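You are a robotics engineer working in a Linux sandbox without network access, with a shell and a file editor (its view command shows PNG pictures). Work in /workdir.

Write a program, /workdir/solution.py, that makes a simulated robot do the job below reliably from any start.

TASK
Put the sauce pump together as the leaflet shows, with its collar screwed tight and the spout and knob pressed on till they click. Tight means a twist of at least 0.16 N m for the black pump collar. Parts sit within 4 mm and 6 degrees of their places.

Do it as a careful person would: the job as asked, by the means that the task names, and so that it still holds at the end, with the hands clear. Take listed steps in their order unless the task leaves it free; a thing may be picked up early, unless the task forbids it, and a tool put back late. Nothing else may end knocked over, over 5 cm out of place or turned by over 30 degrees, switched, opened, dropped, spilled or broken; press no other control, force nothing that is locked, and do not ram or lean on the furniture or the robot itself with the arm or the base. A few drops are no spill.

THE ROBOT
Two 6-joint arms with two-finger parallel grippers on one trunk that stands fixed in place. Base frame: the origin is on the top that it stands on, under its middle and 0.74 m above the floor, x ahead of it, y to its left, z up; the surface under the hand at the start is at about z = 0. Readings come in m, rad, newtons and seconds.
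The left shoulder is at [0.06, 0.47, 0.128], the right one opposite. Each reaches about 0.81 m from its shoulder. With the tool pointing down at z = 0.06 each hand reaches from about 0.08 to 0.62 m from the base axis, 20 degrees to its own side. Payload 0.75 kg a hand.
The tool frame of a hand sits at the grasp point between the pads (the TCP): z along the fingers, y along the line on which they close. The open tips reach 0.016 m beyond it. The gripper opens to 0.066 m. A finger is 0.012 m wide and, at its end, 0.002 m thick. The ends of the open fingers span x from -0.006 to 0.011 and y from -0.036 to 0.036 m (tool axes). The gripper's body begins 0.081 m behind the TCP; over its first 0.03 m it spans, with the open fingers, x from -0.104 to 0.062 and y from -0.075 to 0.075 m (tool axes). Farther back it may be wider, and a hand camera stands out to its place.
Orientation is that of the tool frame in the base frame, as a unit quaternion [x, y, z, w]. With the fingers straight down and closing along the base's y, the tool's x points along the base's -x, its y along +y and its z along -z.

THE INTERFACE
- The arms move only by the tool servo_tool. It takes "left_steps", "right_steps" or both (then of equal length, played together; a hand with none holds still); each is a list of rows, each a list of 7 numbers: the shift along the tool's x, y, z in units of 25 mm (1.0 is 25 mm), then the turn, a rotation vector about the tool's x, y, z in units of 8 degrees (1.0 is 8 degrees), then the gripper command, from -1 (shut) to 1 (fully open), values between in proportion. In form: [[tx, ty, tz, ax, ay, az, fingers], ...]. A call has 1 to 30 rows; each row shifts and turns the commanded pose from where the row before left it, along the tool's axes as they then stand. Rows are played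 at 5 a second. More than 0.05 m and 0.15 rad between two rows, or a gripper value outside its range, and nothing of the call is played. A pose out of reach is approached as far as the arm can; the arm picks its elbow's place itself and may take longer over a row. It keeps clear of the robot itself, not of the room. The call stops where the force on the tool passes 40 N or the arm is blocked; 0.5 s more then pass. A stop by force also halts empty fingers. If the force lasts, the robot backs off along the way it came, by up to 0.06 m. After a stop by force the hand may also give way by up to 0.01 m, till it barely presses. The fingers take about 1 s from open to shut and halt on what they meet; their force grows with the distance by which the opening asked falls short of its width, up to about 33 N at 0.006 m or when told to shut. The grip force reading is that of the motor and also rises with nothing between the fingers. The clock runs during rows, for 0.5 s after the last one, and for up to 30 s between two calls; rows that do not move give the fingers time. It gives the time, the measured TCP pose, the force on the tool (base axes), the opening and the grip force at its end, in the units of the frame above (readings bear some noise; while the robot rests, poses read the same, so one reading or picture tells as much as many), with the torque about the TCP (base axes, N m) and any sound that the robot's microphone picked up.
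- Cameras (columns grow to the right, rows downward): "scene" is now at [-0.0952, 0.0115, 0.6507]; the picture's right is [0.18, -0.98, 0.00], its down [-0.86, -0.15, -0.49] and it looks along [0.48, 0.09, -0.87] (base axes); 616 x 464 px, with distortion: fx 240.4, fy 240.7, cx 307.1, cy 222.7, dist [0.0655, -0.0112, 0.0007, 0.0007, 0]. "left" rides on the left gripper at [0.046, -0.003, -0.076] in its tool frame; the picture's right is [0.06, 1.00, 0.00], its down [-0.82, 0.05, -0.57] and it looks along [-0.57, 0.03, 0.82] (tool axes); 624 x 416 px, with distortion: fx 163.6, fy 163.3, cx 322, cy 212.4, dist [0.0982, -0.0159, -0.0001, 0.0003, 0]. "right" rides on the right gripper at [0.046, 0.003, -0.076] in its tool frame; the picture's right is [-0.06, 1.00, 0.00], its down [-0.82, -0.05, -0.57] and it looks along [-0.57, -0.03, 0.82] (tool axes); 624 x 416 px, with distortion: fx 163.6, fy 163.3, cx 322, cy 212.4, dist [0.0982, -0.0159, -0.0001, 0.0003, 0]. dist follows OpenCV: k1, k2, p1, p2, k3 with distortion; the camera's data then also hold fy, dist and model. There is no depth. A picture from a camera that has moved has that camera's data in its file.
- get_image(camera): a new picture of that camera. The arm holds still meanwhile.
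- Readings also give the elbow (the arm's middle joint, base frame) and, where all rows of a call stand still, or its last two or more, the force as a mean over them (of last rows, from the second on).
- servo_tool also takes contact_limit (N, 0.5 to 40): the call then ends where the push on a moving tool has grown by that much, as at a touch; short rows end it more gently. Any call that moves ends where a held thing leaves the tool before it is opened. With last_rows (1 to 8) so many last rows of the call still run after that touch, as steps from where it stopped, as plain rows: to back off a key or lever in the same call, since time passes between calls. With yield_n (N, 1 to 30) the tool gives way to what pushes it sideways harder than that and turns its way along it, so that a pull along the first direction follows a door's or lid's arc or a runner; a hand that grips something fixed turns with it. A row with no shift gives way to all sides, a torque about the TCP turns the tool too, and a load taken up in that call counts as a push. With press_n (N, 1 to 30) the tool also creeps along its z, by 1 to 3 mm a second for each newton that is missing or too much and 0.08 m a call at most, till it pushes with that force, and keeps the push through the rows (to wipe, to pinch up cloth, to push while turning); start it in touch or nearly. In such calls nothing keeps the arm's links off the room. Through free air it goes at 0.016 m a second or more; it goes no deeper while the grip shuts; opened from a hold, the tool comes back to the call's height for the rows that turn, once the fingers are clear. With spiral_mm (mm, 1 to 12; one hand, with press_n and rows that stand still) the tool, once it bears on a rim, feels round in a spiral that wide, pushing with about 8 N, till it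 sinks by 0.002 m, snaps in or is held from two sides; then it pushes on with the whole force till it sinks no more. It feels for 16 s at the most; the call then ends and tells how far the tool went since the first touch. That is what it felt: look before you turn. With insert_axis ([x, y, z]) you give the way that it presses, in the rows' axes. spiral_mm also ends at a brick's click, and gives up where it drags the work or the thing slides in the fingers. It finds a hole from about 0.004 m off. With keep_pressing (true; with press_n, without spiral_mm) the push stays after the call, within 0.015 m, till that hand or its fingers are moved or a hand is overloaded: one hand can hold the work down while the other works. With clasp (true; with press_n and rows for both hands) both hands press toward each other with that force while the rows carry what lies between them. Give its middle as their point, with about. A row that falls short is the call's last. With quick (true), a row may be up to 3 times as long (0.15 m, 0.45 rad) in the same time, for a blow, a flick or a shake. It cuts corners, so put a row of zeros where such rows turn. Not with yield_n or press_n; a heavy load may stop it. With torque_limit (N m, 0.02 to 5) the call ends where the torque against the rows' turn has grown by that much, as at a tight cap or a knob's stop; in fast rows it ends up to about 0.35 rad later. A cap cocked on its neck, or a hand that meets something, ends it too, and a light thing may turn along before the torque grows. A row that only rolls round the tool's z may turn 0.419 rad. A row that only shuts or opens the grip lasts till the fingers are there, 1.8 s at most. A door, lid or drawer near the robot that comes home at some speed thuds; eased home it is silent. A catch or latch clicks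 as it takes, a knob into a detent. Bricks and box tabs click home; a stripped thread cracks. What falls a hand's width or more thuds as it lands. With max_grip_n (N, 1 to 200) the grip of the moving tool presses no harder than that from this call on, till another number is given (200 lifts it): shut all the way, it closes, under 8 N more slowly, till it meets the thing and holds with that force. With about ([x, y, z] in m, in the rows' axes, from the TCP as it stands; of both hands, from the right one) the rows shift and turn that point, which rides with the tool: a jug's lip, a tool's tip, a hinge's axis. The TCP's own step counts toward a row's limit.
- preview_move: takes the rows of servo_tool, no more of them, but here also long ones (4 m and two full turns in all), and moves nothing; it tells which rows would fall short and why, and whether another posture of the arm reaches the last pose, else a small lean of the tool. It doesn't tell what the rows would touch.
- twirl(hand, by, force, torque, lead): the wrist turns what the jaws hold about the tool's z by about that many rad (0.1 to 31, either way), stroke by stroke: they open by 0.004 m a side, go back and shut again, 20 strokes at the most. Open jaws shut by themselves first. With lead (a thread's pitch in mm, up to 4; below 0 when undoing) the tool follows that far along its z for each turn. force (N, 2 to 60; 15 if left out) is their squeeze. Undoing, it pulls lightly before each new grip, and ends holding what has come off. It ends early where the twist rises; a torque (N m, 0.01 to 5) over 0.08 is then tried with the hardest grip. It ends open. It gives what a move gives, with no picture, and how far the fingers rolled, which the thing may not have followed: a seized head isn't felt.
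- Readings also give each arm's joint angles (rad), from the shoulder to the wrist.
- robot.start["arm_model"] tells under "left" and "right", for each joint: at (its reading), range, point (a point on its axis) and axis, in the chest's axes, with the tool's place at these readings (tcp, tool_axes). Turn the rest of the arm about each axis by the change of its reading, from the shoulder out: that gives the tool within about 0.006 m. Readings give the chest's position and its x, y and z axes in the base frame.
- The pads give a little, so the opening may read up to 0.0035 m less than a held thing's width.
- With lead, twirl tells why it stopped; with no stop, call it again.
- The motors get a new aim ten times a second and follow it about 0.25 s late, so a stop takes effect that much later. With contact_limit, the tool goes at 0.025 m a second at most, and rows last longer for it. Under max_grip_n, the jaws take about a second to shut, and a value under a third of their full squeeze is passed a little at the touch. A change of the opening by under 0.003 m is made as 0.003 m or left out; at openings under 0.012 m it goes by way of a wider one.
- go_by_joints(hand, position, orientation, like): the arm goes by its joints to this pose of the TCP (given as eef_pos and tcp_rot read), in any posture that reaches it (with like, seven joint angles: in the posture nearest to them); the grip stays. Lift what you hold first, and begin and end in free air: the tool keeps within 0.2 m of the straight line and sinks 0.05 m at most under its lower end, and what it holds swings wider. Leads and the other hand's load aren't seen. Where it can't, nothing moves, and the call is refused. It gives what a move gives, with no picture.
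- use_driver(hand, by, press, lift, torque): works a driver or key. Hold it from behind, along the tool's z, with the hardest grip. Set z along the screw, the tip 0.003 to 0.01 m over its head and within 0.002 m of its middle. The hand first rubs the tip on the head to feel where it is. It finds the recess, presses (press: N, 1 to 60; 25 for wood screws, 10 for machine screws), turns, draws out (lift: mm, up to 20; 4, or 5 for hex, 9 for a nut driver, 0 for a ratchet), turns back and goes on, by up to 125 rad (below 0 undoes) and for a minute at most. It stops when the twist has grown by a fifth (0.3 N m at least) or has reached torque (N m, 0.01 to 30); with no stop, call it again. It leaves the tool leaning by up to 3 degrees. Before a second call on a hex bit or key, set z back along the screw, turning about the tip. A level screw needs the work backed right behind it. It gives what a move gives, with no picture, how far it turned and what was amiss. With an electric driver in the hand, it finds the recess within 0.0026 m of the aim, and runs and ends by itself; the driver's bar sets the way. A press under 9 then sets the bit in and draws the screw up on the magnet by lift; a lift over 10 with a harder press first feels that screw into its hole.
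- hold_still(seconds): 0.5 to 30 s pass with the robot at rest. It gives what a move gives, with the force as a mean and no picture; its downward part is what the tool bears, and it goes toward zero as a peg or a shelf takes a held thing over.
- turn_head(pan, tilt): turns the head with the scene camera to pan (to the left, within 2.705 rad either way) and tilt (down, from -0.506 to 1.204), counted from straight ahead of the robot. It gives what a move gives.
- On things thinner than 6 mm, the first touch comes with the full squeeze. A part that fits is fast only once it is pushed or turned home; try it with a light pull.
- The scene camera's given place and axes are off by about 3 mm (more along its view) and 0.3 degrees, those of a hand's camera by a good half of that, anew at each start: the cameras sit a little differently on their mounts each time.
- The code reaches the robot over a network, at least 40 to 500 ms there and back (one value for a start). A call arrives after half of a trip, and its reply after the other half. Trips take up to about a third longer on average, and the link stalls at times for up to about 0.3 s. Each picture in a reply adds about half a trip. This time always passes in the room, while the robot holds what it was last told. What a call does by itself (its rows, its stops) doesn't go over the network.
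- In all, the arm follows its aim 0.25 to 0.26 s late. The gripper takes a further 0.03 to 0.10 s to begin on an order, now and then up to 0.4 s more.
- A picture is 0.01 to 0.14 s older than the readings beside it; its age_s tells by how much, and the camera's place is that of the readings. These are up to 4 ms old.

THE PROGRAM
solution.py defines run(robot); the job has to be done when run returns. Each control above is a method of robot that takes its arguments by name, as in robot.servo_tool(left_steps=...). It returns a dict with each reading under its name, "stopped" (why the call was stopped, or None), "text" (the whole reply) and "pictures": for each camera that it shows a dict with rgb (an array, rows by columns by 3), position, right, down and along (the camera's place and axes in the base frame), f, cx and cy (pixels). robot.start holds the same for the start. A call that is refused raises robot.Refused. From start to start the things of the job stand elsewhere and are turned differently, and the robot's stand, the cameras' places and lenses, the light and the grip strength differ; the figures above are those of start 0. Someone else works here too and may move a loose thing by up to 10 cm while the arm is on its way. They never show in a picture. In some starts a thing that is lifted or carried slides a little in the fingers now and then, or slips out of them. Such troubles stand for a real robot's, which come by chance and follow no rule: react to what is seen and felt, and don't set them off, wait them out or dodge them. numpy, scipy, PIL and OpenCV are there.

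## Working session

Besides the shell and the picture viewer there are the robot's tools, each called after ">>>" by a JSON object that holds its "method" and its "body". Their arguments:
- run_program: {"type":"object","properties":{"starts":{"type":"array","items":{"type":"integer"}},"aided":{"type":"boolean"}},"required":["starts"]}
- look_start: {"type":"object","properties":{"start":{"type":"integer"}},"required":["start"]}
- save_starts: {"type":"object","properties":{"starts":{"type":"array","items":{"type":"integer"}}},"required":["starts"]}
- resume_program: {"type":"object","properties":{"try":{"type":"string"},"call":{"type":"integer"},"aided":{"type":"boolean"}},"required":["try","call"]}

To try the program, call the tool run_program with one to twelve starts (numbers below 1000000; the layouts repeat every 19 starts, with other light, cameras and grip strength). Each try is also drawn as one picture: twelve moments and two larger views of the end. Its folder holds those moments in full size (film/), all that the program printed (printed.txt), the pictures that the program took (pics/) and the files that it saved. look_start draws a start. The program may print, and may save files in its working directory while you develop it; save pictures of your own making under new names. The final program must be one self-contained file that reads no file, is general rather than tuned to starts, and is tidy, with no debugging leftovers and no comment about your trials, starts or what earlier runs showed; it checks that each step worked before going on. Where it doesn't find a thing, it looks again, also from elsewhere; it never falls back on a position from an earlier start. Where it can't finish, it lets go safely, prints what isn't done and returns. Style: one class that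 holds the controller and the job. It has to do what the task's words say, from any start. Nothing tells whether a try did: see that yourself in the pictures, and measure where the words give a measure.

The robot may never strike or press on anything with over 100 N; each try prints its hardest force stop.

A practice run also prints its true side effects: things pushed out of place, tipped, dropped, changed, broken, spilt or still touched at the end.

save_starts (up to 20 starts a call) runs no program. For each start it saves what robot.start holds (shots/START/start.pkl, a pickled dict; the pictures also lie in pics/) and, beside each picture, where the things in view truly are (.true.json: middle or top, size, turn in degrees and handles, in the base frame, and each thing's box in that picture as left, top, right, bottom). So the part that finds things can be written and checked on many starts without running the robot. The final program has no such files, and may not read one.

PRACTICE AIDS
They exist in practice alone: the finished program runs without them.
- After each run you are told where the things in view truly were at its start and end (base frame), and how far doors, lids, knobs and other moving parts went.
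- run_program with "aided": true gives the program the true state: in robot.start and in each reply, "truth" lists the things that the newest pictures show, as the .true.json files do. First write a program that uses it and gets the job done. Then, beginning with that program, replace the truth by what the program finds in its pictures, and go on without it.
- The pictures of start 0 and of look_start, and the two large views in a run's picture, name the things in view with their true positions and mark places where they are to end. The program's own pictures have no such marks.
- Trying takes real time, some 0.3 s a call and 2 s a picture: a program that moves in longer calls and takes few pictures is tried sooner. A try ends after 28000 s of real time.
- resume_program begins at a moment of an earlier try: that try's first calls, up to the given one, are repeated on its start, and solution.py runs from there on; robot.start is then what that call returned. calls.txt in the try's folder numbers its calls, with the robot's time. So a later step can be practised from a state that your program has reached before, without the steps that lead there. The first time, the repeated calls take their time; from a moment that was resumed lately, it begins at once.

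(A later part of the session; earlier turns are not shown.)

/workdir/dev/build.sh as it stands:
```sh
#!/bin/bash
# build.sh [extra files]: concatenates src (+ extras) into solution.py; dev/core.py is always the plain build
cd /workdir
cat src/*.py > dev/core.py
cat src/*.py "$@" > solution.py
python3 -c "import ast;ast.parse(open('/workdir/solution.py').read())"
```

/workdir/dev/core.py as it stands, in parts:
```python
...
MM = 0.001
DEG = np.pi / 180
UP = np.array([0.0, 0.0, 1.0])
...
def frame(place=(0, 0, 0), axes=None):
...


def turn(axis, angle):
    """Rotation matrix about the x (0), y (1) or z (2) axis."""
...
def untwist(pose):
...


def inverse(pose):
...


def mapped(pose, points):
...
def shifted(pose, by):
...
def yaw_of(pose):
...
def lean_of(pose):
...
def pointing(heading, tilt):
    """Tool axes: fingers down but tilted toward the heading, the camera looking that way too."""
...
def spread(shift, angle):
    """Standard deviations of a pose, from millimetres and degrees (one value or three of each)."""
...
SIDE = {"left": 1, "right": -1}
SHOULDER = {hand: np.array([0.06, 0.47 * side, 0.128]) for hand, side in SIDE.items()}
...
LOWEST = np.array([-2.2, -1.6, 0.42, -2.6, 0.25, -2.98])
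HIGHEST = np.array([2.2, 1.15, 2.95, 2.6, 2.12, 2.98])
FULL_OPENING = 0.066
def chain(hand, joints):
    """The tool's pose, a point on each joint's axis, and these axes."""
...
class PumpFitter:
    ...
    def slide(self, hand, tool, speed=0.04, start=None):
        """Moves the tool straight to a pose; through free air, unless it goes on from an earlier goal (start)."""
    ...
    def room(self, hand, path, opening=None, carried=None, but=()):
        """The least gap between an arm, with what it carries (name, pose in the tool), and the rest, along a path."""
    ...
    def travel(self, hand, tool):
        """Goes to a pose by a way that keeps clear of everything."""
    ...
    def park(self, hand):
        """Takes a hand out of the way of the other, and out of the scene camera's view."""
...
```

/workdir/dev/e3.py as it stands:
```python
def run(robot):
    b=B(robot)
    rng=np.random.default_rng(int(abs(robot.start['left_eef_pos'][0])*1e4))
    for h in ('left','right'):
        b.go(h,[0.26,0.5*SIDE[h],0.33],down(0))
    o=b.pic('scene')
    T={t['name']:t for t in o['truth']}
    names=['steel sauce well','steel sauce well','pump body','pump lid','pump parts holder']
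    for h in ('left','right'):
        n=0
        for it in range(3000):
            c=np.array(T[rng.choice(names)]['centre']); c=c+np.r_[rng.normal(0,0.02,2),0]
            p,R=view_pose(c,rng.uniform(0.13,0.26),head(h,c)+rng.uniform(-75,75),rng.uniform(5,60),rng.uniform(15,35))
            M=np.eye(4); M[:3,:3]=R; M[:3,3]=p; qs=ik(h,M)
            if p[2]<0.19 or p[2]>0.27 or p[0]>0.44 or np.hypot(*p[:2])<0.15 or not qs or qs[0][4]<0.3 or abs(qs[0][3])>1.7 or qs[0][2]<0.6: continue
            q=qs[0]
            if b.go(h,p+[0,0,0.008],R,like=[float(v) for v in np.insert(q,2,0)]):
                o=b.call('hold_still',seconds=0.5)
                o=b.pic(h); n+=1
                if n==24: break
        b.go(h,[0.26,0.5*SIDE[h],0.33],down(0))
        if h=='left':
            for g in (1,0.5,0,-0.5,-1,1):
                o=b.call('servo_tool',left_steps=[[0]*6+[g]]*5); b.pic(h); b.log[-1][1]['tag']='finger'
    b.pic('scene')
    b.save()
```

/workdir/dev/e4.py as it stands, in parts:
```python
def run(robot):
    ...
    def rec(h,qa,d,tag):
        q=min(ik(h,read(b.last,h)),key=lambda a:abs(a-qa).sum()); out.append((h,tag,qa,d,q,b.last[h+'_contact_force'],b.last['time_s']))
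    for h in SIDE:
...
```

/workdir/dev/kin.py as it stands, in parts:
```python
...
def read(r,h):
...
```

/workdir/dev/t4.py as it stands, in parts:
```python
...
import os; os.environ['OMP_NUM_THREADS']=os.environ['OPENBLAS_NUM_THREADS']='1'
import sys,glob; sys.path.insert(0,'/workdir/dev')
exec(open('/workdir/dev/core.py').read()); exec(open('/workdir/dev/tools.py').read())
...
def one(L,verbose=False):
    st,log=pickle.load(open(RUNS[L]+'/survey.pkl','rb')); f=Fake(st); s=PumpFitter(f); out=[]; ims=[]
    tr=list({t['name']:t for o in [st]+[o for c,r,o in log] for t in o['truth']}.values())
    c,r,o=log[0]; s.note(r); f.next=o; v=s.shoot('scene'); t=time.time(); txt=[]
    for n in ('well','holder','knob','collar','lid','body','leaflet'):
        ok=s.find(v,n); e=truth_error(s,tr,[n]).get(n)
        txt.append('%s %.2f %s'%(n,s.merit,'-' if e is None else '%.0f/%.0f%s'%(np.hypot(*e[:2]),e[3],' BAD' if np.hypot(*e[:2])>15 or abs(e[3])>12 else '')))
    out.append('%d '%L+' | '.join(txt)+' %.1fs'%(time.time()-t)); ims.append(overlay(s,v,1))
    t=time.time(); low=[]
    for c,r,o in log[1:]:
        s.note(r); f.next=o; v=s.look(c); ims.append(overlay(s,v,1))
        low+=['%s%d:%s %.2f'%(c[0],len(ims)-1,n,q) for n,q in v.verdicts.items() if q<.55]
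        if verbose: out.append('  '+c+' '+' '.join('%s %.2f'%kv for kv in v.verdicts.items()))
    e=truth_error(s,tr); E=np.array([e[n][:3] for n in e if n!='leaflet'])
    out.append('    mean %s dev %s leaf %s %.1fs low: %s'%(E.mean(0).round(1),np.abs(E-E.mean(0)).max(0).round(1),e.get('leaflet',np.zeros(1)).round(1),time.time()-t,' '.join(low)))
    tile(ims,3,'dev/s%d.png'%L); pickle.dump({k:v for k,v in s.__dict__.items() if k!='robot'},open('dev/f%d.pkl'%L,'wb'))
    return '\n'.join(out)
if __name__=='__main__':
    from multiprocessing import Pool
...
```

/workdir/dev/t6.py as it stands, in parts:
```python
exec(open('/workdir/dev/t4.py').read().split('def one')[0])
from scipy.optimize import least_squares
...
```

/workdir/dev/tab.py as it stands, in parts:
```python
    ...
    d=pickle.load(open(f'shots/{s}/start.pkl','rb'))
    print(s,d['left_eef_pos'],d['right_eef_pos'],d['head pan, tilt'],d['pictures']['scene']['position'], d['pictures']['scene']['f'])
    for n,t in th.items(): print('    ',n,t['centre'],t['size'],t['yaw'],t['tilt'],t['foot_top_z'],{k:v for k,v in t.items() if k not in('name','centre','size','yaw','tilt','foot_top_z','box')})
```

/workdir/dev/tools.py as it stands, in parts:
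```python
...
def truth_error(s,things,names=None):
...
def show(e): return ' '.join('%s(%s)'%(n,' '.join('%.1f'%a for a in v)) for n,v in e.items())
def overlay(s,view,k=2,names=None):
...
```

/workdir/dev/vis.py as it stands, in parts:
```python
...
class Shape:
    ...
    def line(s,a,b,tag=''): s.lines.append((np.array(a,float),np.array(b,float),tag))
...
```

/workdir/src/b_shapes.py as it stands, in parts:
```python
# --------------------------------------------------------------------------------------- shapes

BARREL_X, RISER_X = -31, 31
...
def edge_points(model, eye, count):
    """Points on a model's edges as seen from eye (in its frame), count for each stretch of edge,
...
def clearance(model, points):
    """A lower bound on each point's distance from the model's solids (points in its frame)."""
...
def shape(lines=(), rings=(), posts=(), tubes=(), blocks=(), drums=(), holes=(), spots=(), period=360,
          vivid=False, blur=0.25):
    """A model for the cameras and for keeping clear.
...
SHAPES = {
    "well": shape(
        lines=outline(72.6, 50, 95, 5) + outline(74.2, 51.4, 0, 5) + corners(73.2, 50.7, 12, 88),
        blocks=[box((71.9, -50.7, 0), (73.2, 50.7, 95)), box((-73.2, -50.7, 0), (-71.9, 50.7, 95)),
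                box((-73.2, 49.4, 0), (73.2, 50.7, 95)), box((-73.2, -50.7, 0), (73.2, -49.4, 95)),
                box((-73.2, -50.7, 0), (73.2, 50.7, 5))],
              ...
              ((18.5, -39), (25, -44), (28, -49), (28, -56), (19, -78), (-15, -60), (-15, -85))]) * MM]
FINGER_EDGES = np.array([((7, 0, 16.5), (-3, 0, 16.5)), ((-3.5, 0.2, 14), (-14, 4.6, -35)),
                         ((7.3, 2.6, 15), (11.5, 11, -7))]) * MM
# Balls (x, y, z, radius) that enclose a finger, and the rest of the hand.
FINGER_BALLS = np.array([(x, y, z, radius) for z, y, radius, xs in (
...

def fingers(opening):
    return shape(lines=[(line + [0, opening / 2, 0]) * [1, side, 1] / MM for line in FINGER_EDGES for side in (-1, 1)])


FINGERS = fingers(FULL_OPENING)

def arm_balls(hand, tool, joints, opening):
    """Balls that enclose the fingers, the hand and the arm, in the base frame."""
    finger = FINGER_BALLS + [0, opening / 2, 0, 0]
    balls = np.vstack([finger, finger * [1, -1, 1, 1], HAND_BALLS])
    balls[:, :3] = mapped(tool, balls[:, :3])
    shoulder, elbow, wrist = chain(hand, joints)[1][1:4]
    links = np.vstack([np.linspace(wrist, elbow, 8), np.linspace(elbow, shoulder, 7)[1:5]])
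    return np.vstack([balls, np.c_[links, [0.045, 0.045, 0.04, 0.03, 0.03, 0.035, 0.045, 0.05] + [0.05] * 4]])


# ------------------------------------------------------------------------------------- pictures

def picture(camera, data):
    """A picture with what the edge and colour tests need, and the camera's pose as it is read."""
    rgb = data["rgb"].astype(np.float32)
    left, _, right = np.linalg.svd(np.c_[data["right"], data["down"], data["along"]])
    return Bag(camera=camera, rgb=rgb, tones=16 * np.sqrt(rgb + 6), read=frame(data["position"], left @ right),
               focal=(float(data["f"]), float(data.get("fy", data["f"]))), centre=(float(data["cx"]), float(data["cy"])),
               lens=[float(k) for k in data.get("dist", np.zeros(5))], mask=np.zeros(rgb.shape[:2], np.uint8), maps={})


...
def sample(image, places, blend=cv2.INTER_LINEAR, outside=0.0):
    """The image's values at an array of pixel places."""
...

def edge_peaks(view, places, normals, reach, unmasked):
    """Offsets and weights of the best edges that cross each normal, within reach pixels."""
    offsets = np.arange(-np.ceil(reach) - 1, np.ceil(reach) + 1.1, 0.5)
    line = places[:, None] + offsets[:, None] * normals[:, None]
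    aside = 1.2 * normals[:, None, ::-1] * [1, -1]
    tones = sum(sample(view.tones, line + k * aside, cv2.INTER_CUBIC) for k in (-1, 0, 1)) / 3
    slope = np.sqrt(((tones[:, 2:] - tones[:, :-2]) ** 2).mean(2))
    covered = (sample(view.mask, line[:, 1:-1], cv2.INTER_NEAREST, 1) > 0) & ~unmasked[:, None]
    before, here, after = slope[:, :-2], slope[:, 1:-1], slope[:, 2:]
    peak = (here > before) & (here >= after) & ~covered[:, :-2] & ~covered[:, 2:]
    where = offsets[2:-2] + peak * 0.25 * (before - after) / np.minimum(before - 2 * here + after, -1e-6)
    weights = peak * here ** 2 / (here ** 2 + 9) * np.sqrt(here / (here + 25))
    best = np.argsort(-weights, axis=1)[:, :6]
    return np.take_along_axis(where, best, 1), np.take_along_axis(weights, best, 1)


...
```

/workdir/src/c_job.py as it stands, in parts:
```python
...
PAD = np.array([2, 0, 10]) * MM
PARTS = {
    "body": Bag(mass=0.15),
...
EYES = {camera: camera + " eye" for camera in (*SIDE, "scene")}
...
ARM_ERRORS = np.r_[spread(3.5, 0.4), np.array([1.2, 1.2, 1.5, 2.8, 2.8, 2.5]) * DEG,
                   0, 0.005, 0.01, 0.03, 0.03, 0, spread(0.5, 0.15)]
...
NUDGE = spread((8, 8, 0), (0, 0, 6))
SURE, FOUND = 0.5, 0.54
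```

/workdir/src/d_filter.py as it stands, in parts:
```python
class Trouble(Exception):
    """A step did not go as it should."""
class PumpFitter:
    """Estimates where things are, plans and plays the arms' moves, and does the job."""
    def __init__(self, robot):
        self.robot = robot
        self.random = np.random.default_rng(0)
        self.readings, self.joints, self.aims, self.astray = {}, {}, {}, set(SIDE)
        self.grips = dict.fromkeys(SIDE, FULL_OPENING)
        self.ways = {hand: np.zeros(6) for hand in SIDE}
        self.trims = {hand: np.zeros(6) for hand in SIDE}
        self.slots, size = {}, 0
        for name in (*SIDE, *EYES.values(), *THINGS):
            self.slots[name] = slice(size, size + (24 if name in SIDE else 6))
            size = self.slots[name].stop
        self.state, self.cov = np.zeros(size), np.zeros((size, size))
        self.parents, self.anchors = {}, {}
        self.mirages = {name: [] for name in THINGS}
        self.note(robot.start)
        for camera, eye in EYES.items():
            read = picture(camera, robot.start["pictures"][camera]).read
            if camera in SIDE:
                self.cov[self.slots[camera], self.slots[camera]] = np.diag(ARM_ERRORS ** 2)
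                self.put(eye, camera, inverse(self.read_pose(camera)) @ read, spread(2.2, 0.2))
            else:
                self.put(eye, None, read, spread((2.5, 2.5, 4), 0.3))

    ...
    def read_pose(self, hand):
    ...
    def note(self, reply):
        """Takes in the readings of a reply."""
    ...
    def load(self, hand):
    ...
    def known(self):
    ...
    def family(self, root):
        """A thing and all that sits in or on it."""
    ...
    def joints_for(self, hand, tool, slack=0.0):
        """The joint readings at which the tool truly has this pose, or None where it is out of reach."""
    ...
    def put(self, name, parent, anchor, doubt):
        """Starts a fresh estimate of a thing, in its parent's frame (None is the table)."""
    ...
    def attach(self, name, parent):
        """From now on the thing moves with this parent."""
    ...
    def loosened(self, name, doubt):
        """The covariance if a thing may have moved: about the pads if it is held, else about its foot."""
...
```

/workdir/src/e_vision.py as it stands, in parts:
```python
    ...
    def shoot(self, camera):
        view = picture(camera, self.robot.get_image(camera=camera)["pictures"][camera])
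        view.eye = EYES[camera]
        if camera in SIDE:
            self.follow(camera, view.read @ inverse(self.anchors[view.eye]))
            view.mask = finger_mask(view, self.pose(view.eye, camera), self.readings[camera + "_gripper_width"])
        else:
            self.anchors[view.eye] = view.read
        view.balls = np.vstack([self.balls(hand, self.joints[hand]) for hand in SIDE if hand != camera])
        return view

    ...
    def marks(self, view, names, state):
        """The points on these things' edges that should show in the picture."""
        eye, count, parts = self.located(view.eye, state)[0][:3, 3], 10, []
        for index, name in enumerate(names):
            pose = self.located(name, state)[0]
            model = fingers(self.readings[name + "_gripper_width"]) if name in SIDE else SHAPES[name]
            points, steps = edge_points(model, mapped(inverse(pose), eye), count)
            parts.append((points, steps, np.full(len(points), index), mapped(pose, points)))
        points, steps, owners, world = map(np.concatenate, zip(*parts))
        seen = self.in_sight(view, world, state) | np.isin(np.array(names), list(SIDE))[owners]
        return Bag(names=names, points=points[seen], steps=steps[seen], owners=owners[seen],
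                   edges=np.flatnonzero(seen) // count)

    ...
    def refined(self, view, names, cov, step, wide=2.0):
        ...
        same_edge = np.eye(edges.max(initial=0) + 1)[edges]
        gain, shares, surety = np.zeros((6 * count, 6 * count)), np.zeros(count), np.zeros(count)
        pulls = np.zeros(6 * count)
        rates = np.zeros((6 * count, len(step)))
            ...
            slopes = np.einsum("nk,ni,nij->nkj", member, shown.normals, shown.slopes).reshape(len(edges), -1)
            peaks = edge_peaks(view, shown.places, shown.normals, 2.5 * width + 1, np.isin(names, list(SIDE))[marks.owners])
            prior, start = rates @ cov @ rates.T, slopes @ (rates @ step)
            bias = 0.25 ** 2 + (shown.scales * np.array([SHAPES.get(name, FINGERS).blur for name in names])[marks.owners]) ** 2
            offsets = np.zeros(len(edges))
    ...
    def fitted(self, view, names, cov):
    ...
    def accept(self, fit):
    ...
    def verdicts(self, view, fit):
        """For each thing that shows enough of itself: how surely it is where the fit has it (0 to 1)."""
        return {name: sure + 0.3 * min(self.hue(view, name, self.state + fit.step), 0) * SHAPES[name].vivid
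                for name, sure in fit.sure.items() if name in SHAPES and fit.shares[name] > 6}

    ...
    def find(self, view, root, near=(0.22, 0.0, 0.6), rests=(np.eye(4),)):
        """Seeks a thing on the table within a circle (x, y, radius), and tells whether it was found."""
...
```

```bash
cd /workdir && cat > dev/ed.py <<'EOF'
class Ed:
    def __init__(s,f): s.f='/workdir/'+f; s.s=open(s.f).read()
    def rep(s,a,b,n=1):
        assert s.s.count(a)==n,(s.f,a,s.s.count(a)); s.s=s.s.replace(a,b); open(s.f,'w').write(s.s); return s
    def cut(s,a,b,new):
        i=s.s.index(a); j=s.s.index(b,i+1) if b else len(s.s); s.s=s.s[:i]+new+s.s[j:]; open(s.f,'w').write(s.s); return s
EOF
python3 - <<'EOF'
import sys; sys.path.insert(0,'/workdir/dev')
from ed import Ed
e=Ed('src/b_shapes.py')
e.cut('FINGER_EDGES = ','# Balls','''FINGER_EDGES = np.array([((7, 0.36, 16.5), (-3, 0.36, 16.5)), ((-3.5, 0.94, 14), (-14, 2.05, -35)),
                         ((8.23, 2.6, 15), (12.94, 11, -7))])
''')
e.cut('def fingers(','def arm_balls','')
e.rep('''# Balls (x, y''','''SHAPES.update(dict.fromkeys(SIDE, shape(
    lines=[(line + [0, FULL_OPENING / 2 / MM, 0]) * [1, side, 1] for line in FINGER_EDGES for side in (-1, 1)])))
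# Balls (x, y''')
e.rep('reach, unmasked):','reach):').rep('(sample(view.mask, line[:, 1:-1], cv2.INTER_NEAREST, 1) > 0) & ~unmasked[:, None]','sample(view.mask, line[:, 1:-1], cv2.INTER_NEAREST, 1) > 0')
e.rep("return Bag(camera=camera, rgb=rgb,","return Bag(eye=camera + \" eye\", balls=np.zeros((0, 4)), rgb=rgb,")
e=Ed('src/e_vision.py')
e.rep('''            model = fingers(self.readings[name + "_gripper_width"]) if name in SIDE else SHAPES[name]
            points, steps = edge_points(model,''','''            points, steps = edge_points(SHAPES[name],''')
e.rep(''' | np.isin(np.array(names), list(SIDE))[owners]''','')
e.rep(', np.isin(names, list(SIDE))[marks.owners])',')').rep('SHAPES.get(name, FINGERS).blur','SHAPES[name].blur')
e.rep('''        view.eye = EYES[camera]
''','')
e.rep("if name in SHAPES and fit.shares","if fit.shares")
e=Ed('src/d_filter.py')
e.cut('        for camera, eye in EYES.items():','    # -------','''        for camera in EYES:
            view = picture(camera, robot.start["pictures"][camera])
            if camera in SIDE:
                self.cov[self.slots[camera], self.slots[camera]] = np.diag(ARM_ERRORS ** 2)
                self.put(view.eye, camera, inverse(self.read_pose(camera)) @ view.read, spread((1.3, 1.3, 2.5), 0.2))
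                # The open fingers in its picture tell how the camera sits on the hand.
                self.accept(self.fitted(view, [camera], self.cov))
            else:
                self.put(view.eye, None, view.read, spread((2.5, 2.5, 4), 0.3))

''')
e=Ed('src/c_job.py')
e.cut('PARTS = {','THINGS','''

def part(mass, grip, width, opening, tilt, base, seat, entry, clear, lift=30, swing=0):
    """A part, in millimetres and degrees, but kilograms for its mass.

    It is taken at grip, where it is this wide, best with the tool at this tilt; swing is the cost of a grip
    in which its weight swings it. It belongs at seat in the frame of base. Its fit begins entry above
    the seat, it is clear of the pump from clear above it, and of its first place when raised by lift.
    """
    return Bag(mass=mass, grip=np.array(grip) * MM, width=width * MM, opening=opening * MM, tilt=tilt * DEG,
               base=base, seat=frame(np.array(seat) * MM), entry=entry * MM, clear=clear * MM, lift=lift * MM,
               swing=swing)


PARTS = {
    "body": part(0.15, (BARREL_X, 0, 95), 29.6, 48, 15, "well", (0, 0, 5), 14, 92, swing=1),
    "lid": part(0.1, (BARREL_X, 0, 19.5), 43, 64, 15, "body", (0, 0, 82), 24, 33, swing=1),
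    "plunger": part(0.03, (0, 0, 122), 11, 32, 25, "body", (BARREL_X, 0, 12), 102, 103, lift=45),
    "collar": part(0.02, (0, 0, 12), 41, 62, 25, "body", (BARREL_X, 0, 108), 8, 50),
    "spout": part(0.03, (0, 0, 15), 19, 38, 20, "body", (RISER_X, 0, 102), 12, 14),
    "knob": part(0.02, (0, 0, 21), 39, 60, 25, "plunger", (0, 0, 134), 11, 12),
}
''')
EOF
cat > src/g_plan.py <<'EOF'
    # --------------------------------------------------------------------------------- planning

    @staticmethod
    def grasp(name, heading, tilt):
        """The tool's pose in a part's frame."""
        return frame(PARTS[name].grip, pointing(heading, tilt)) @ frame(-PAD)

    def reach_cost(self, hand, tool, lift):
        """How awkward it is to work at a pose, to rise from it and to back away from it (inf: impossible)."""
        costs = []
        for pose in (tool, shifted(tool, lift * UP), tool @ frame(-STANDOFF * UP)):
            joints = self.joints_for(hand, pose)
            if joints is None:
                return np.inf
            near_limits = (1 - np.minimum(joints - LOWEST, HIGHEST - joints) / [0.3, 0.3, 0.4, 0.5, 0.3, 0.3]).clip(0)
            costs.append((near_limits ** 2).sum() + joints ** 2 @ [0, 0, 0, 0.2, 0, 0.02])
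        return max(costs)

    def crowding_cost(self, hand, tool, lift, name, pose, own):
        """How near the arm comes to other things when it works on a part at this pose (inf: it would touch)."""
        opening, carried = PARTS[name].opening, (name, inverse(tool) @ pose)
        path = [self.joints_for(hand, shifted(tool, by * UP)) for by in (0, lift / 2, lift)]
        path += [self.joints_for(hand, tool @ frame(-by * UP)) for by in (STANDOFF / 2, STANDOFF)]
        if any(joints is None for joints in path):
            return np.inf
        balls = self.balls(hand, path[0], opening)
        from_part = clearance(SHAPES[name], mapped(inverse(pose), balls[:, :3])) - balls[:, 3]
        if min(from_part.min(), self.room(hand, path, opening, but=[name]).min()) < -0.001:
            return np.inf
        gap = min(self.room(hand, path, opening, but=[name, *own, None]).min(),
                  self.room(hand, path[2:3], opening, carried, but=[*own, None])[0] + 0.01)
        return 2 * max(0, 1 - gap / 0.03) ** 2

    def plan(self, name, goals, hands=tuple(SIDE), start=None):
        """The best way to take a part to one of the goals (pose, lift, things it may touch), or None."""
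        spec, start = PARTS[name], self.pose(name) if start is None else start
        headings, options = np.arange(0, 360, 15) * DEG, []
        for hand in hands:
            for tilt in np.arange(0, 61, 7.5) * DEG:
                grasps = [self.grasp(name, heading, tilt) for heading in headings]
                picks = [self.reach_cost(hand, start @ grasp, spec.lift) + spec.swing * np.cos(heading) ** 2
                         + 3 * (tilt - spec.tilt) ** 2 for grasp, heading in zip(grasps, headings)]
                for goal in goals if min(picks) < np.inf else ():
                    puts = [self.reach_cost(hand, goal.pose @ grasp, goal.lift) + goal.cost for grasp in grasps]
                    options += [(picks[a] + puts[b], hand, tilt, a, b, goal) for a in range(len(headings))
                                for b in ([a] if SHAPES[name].period else range(len(headings)))
                                if picks[a] + puts[b] < np.inf]
        crowding, best = {}, Bag(cost=np.inf)
        for cost, hand, tilt, a, b, goal in sorted(options, key=lambda option: option[0]):
            if cost > best.cost:
                break
            for index, pose, lift, own in ((a, start, spec.lift, [self.parents[name]]), (b, goal.pose, goal.lift, goal.own)):
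                key = (hand, tilt, index, id(pose))
                if key not in crowding and cost < np.inf:
                    crowding[key] = self.crowding_cost(hand, pose @ self.grasp(name, headings[index], tilt), lift, name, pose, own)
                cost += crowding.get(key, 0)
            if cost < best.cost:
                best = Bag(cost=cost, hand=hand, grasp=self.grasp(name, headings[a], tilt), goal=goal,
                           spin=frame(axes=turn(2, headings[b] - headings[a])), tilt=tilt, heading=headings[a])
        return best if best.cost < np.inf else None

    def seats(self, name):
        """Where a part may go. The well takes the body either way round: the cost is that of the later steps."""
        spec = PARTS[name]
        own = [thing for thing in self.family("well") if thing != name]
        goals = []
        for yaw in (0, np.pi) if name == "body" else (0,):
            anchor = frame(axes=turn(2, yaw)) @ spec.seat
            pose = self.pose(spec.base) @ anchor
            barrel = mapped(pose, PARTS["body"].grip)
            cost = 10 * max(0, min(np.linalg.norm((barrel - place)[:2]) for place in SHOULDER.values()) - 0.48)
            goals.append(Bag(pose=pose, anchor=anchor, lift=spec.clear + 0.02, own=own, cost=cost * (name == "body")))
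        return goals

EOF
cat > src/h_steps.py <<'EOF'
    # ------------------------------------------------------------------------------------ steps

    def seek(self, view, names):
        """Seeks these things in a picture, unless they are known."""
        for name in names:
            if name not in self.parents:
                self.find(view, name)

    def survey(self):
        """Finds everything, and lets both hands look round so that their errors become known."""
        for hand in SIDE:
            self.park(hand)
        self.note(self.robot.turn_head(pan=0.0, tilt=1.02))
        roots = ("well", "holder", "knob", "collar", "lid", "body", "leaflet")
        self.seek(self.shoot("scene"), roots)
        for hand, side in SIDE.items():
            for x, y, z, heading, tilt in LOOKOUTS:
                self.travel(hand, frame((x, side * y, z), pointing(side * heading * DEG, tilt * DEG)))
                self.seek(self.look(hand), roots)
            self.park(hand)

    def sight(self, hand, name, *others):
        """Looks at a thing, which must be where it is expected."""
        view = self.look(hand, name, *others)
        if view.verdicts.get(name, 0) < SURE:
            raise Trouble(f"the {name} is not where it was expected")

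    def pick(self, name, way):
        hand, spec = way.hand, PARTS[name]
        self.grips[hand] = spec.opening

        def tool(back):
            return self.pose(name) @ way.grasp @ frame(-back * UP)

        root = self.parents[name] or name
        self.travel(hand, tool(STANDOFF))
        self.sight(hand, name, root)
        self.slide(hand, tool(0.028))
        self.sight(hand, name, root)
        self.slide(hand, tool(0.006))
        self.slide(hand, tool(0))
        self.sight(hand, name, root)
        width = self.squeeze(hand, 0)
        if not -0.006 < width - spec.width < 0.003:
            raise Trouble(f"the fingers missed the {name}")
        self.attach(name, hand)
        self.cov = self.loosened(name, spread((1, 2, 0.7), (1.5, 1.5, 2)))
        self.slide(hand, shifted(self.pose(hand), spec.lift * UP), start=self.pose(hand))
        self.sight(hand, name)

    def lower(self, name, way):
        hand, spec = way.hand, PARTS[name]

        def seat():
            return self.pose(spec.base) @ way.goal.anchor @ way.spin

        def tool(height):
            return shifted(seat(), height * UP) @ inverse(self.pose(name, hand))

        def height():
            return self.pose(name)[2, 3] - seat()[2, 3]

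        self.travel(hand, tool(spec.clear + 0.02))
        self.sight(hand, name, "well")
        for stop in sorted({spec.clear + 0.006, spec.entry + 0.006}, reverse=True):
            self.slide(hand, tool(stop))
            self.sight(hand, name, "well")
        aim = spec.entry + 0.002
        self.slide(hand, tool(aim))
        while height() - aim < 0.005 and aim > -0.02:
            start, aim = tool(aim), aim - 0.004
            self.slide(hand, tool(aim), 0.02, start)
        self.look(hand, name, "well")
        self.slide(hand, tool(height() - 0.001), 0.02, tool(aim))
        self.attach(name, spec.base)
        self.squeeze(hand, spec.opening)
        self.slide(hand, self.pose(hand) @ frame(-STANDOFF * UP), start=self.pose(hand))
        self.cov = self.loosened(name, spread(2, 2))
        self.look(hand, name, "well")

    def fit(self, name):
        way = self.plan(name, self.seats(name))
        self.park(next(hand for hand in SIDE if hand != way.hand))
        self.pick(name, way)
        self.lower(name, way)


def run(robot):
    PumpFitter(robot).assemble()
EOF
cat >> src/c_job.py <<'EOF'
EOF
python3 - <<'EOF'
import sys; sys.path.insert(0,'/workdir/dev')
from ed import Ed
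Ed('src/c_job.py').rep('SURE, FOUND =','''STANDOFF = 0.055
# Where a hand looks round from (x, y to its own side, z, heading and tilt in degrees).
LOOKOUTS = [(0.2, 0.25, 0.3, -20, 0), (0.28, 0.16, 0.29, -100, 15), (0.3, 0.1, 0.28, -50, -5)]
SURE, FOUND =''')
EOF
cat > dev/dbg.py <<'EOF'

import functools, traceback
class Tap:
    """passes calls on to the robot and logs them"""
    def __init__(s,robot): s.r=robot; s.start=robot.start; s.Refused=robot.Refused; s.n=0; s.f=open('log.txt','w'); s.truth={}; s.depth=0; s.t=0
    def say(s,*a): print('%3d %5.0f %s'%(s.n,s.t,' '*s.depth),*a,file=s.f,flush=True)
    def __getattr__(s,k):
        def call(**kw):
            o=getattr(s.r,k)(**kw); s.n+=1; s.t=o.get('time_s',s.t); s.last=o
            extra=[l for l in o.get('text','').split('\n') if l.strip() and not l.startswith(('left_','right_','time_s','chest','head pan'))]
            if k!='get_image' and (o.get('stopped') or extra): s.say('>>',k,o.get('stopped'),' / '.join(extra)[:500])
            return o
        return call
def brief(a):
    if isinstance(a,(str,int)): return str(a)
    if isinstance(a,float): return '%.4g'%a
    if isinstance(a,np.ndarray) and a.shape==(4,4): return '[%s y%.0f l%.1f]'%(' '.join('%.1f'%v for v in a[:3,3]/MM),yaw_of(a)/DEG,lean_of(a)/DEG)
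    if isinstance(a,Bag): return '{'+' '.join('%s=%s'%(k,brief(v/DEG if k in('tilt','heading') else v)) for k,v in vars(a).items() if k in('cost','hand','tilt','heading'))+'}'
    if a is None or isinstance(a,(bool,np.bool_)): return str(a)
    return '.'
QUIET=set('read_pose note follow held load known family true_tool joints_for located pose put attach loosened shoot balls in_sight marks projected guesses refined fitted accept hue verdicts sightings gap play aim_for lose_aim straight room grasp reach_cost crowding_cost seats look glide slide sight seek squeeze'.split())
class Dbg(PumpFitter):
    def __init__(s,robot):
        super().__init__(Tap(robot)); s.say=s.robot.say
    def look(s,camera,*watched):
        before=s.snapshot(); v=super().look(camera,*watched); n=s.robot.n; tr=s.robot.last.get('truth',[])
        pickle.dump((before,camera,watched,s.robot.last),open('look%03d.pkl'%n,'wb'))
        cv2.imwrite('o%03d.jpg'%n,overlay(s,v)[:,:,::-1],[1,88])
        e=truth_error(s,tr); ref=e.get('well',np.zeros(5))*[1,1,0,0,0]
        s.say('look',camera,' '.join('%s:%.2f'%kv for kv in v.verdicts.items()),'| err',show({k:a-ref for k,a in e.items() if k in watched and k!='well'}))
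        for k in watched:
            p=s.parents.get(k)
            if p in SIDE: s.say('   in hand',k,'grip pt',np.round(mapped(s.pose(k,p),PARTS[k].grip)/MM,1),'axis',np.round(s.pose(k,p)[:3,2],3),'world',brief(s.pose(k)))
            elif p: s.say('   on',p,k,brief(s.pose(k,p)))
        return v
    def snapshot(s):
        import copy
        return copy.deepcopy({k:({a:b for a,b in v.items() if a not in('pictures','truth')} if k=='readings' else v) for k,v in vars(s).items() if k not in('robot','say')})
    def glide(s,hand,path,speed,free=True):
        r=super().glide(hand,path,speed,free); a=chain(hand,path[-1])[0]; b=s.read_pose(hand)
        s.say('glide' if free else 'push ',hand,'z %.1f'%(s.pose(hand)[2,3]/MM),'err',np.round((b[:3,3]-a[:3,3])/MM,1),'%.1f'%(np.linalg.norm(untwist(inverse(a)@b)[3:])/DEG),'F',np.array(r[hand+'_contact_force']),'w %.1f'%(r[hand+'_gripper_width']/MM)); return r
    def squeeze(s,hand,*a,**k):
        w=super().squeeze(hand,*a,**k); s.say('squeeze',hand,*map(brief,a),'-> %.1f'%(w/MM),s.readings[hand+'_gripper_force']); return w
def wrap(name):
    f=getattr(PumpFitter,name)
    def g(s,*a,**k):
        s.say(name,*map(brief,a)); s.robot.depth+=1; t=time.process_time()
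        if s.robot.depth<=3: pickle.dump(s.snapshot(),open('state%03d.pkl'%s.robot.n,'wb'))
        try: r=f(s,*a,**k)
        except Exception as e: s.robot.depth-=1; s.say('!!',name,repr(e)); raise
        s.robot.depth-=1
        if r is not None: s.say('=',name,brief(r),'%.1fs'%(time.process_time()-t),'%.2f'%s.merit if name=='find' else '')
        return r
    setattr(Dbg,name,g)
for _n,_f in list(vars(PumpFitter).items()):
    if callable(_f) and not isinstance(_f,staticmethod) and not _n.startswith('_') and _n not in QUIET: wrap(_n)
def resumed(robot,path):
    s=Dbg.__new__(Dbg); vars(s).update(pickle.load(open(path,'rb'))); s.robot=Tap(robot); s.say=s.robot.say; s.robot.n=int(path[-7:-4]); s.note(robot.start) if 'left_eef_pos' in robot.start else None; return s
EOF
cat > dev/x2.py <<'EOF'

def run(robot):
    s=Dbg(robot)
    s.survey()
    for n in ('body','lid','plunger','collar','spout','knob'): s.fit(n)
EOF
cat > dev/t7.py <<'EOF'
"""offline planning on the surveyed layouts"""
exec(open('/workdir/dev/t4.py').read().split('def one')[0])
exec(open('/workdir/dev/dbg.py').read())
def one(L):
    s=PumpFitter.__new__(PumpFitter); vars(s).update(pickle.load(open('dev/f%d.pkl'%L,'rb'))); out=[]; t=time.time()
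    for n in PARTS:
        if n not in s.parents: out.append(n+' ?'); continue
        G=s.seats(n); w=s.plan(n,G)
        out.append('%s NONE'%n if w is None else '%s %s t%.0f h%.0f c%.1f'%(n,w.hand[0],w.tilt/DEG,w.heading/DEG,w.cost))
        s.put(n,PARTS[n].base,(w.goal if w else G[0]).anchor,spread(1,1))
    return '%d '%L+' | '.join(out)+' %.0fs'%(time.time()-t)
if __name__=='__main__':
    from multiprocessing import Pool
    with Pool(2) as p:
        for o in p.imap(one,[int(a) for a in sys.argv[1:]] or range(19)): print(o,flush=True)
EOF
dev/build.sh dev/tools.py dev/dbg.py dev/x2.py; python3 dev/t4.py | grep -E "BAD| - |low: [lr]" | cut -c1-220;  python3 dev/t7.py
```

```text
    mean [-0.8  4.6 -0.2] dev [0.6 0.7 0.5] leaf [-3.6  4.5 -0.5 -0.2  0. ] 3.7s low: l2:plunger 0.40
6 well 0.59 4/-0 | holder 0.79 3/-1 | knob 0.81 3/0 | collar 0.81 2/0 | lid 0.85 2/-1 | body 0.84 3/-1 | leaflet 0.46 - 21.0s
    mean [ 3.4 -1.2 -0.1] dev [1.5 1.7 0.5] leaf [0.] 2.7s low: r6:lid 0.49
9 well 0.84 4/0 | holder 0.82 5/-0 | knob 0.74 5/0 | collar 0.72 4/0 | lid 0.78 5/0 | body 0.89 4/-0 | leaflet 0.57 848/4 BAD 18.9s
    mean [ 5.5 -1.  -0.1] dev [2.3 1.9 0.5] leaf [847.3 -29.7  -0.5   3.4   0. ] 2.6s low: l1:leaflet 0.49 l4:leaflet 0.37 r5:leaflet 0.45 r8:leaflet 0.50
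10 well 0.69 4/-0 | holder 0.85 3/0 | knob 0.80 3/0 | collar 0.81 3/0 | lid 0.84 3/1 | body 0.84 3/1 | leaflet 0.51 - 18.8s
    mean [-1.3 -0.4 -0.1] dev [1.1 1.4 0.4] leaf [-5.4  0.7 -0.5  0.2  0. ] 3.4s low: l1:knob 0.52
    mean [ 4.5 -1.2 -0.2] dev [1.1 1.2 0.4] leaf [ 0.3 -0.6 -0.5  0.2  0. ] 3.2s low: r8:lid 0.39
14 well 0.79 4/-0 | holder 0.76 5/-0 | knob 0.82 5/0 | collar 0.82 4/0 | lid 0.85 3/0 | body 0.82 6/2 | leaflet 0.50 - 19.7s
    mean [ 1.2 -1.  -0.2] dev [2.3 1.9 0.3] leaf [0.] 3.0s low: l1:plunger 0.50
18 well 0.80 8/-0 | holder 0.78 8/-1 | knob 0.79 8/0 | collar 0.49 - | lid 0.86 7/-0 | body 0.83 9/1 | leaflet 0.54 - 21.8s
0 body r t7 h270 c0.2 | lid l t30 h225 c1.1 | plunger r t22 h120 c0.0 | collar l t30 h285 c0.1 | spout r t15 h15 c0.2 | knob r t22 h105 c0.1 1s
1 body l t15 h90 c0.1 | lid l t15 h90 c0.1 | plunger r t22 h135 c0.0 | collar r t22 h135 c0.1 | spout r t15 h150 c0.0 | knob r t22 h150 c0.1 2s
2 body l t15 h270 c0.7 | lid r t15 h90 c0.2 | plunger r t22 h150 c0.0 | collar r t15 h75 c0.1 | spout r t22 h45 c0.1 | knob l t22 h300 c0.0 1s
3 body l t15 h90 c0.1 | lid l t7 h90 c0.1 | plunger l t30 h30 c0.0 | collar l t30 h345 c0.2 | spout r t22 h165 c0.0 | knob l t22 h240 c0.0 2s
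4 body l t7 h270 c0.2 | lid l t15 h90 c0.1 | plunger r t22 h150 c0.0 | collar r t22 h0 c0.1 | spout r t15 h150 c0.0 | knob r t22 h120 c0.1 2s
5 body l t15 h90 c0.0 | lid l t0 h270 c0.4 | plunger r t22 h120 c0.0 | collar l t30 h315 c0.1 | spout r t15 h225 c0.2 | knob r t22 h345 c0.2 1s
6 body l t15 h90 c0.1 | lid l t15 h90 c0.1 | plunger l t30 h30 c0.0 | collar r t38 h135 c0.4 | spout l t30 h15 c0.5 | knob l t30 h30 c0.2 2s
7 body l t38 h225 c1.4 | lid r t30 h300 c0.6 | plunger r t22 h105 c0.0 | collar r t15 h75 c0.1 | spout r t15 h15 c0.1 | knob r t22 h60 c0.0 1s
8 body l t7 h270 c0.2 | lid l t15 h270 c0.0 | plunger r t22 h150 c0.0 | collar r t22 h90 c0.1 | spout r t15 h60 c0.1 | knob r t22 h180 c0.1 1s
9 body r t7 h270 c0.1 | lid r t15 h270 c0.1 | plunger r t30 h15 c0.2 | collar r t22 h60 c1.1 | spout r t45 h0 c1.5 | knob r t22 h75 c0.0 2s
10 body l t22 h270 c1.1 | lid l t15 h270 c0.1 | plunger r t30 h105 c0.0 | collar r t22 h60 c0.0 | spout r t30 h15 c0.5 | knob r t22 h75 c0.1 1s
11 body l t15 h270 c0.6 | lid l t15 h270 c0.1 | plunger r t30 h135 c0.0 | collar l t22 h285 c0.0 | spout r t22 h60 c0.1 | knob l t22 h300 c0.0 1s
12 body l t15 h90 c0.1 | lid l t15 h90 c0.2 | plunger l t30 h0 c0.0 | collar r t38 h330 c0.4 | spout r t22 h150 c0.1 | knob l t22 h270 c0.0 1s
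13 body l t15 h90 c0.1 | lid l t15 h90 c0.1 | plunger r t30 h120 c0.0 | collar r t22 h30 c0.1 | spout r t22 h225 c0.2 | knob l t30 h315 c0.0 1s
14 body l t15 h270 c0.1 | lid l t15 h90 c0.1 | plunger r t22 h120 c0.0 | collar r t22 h30 c0.1 | spout r t22 h135 c0.0 | knob r t15 h105 c0.1 1s
15 body l t15 h270 c0.5 | lid l t7 h255 c0.3 | plunger r t22 h120 c0.0 | collar r t22 h45 c0.1 | spout r t15 h60 c0.1 | knob r t22 h90 c0.1 1s
16 body l t15 h270 c0.3 | lid l t15 h270 c0.1 | plunger r t22 h105 c0.0 | collar r t22 h45 c0.1 | spout r t15 h135 c0.1 | knob r t15 h150 c0.2 2s
17 body l t15 h270 c0.1 | lid l t15 h90 c0.1 | plunger r t30 h120 c0.0 | collar r t22 h105 c0.1 | spout r t22 h135 c0.0 | knob r t22 h75 c0.0 1s
18 body l t15 h255 c0.1 | lid l t15 h270 c0.1 | plunger r t22 h135 c0.0 | collar ? | spout r t15 h30 c0.2 | knob r t22 h30 c0.0 1s
```

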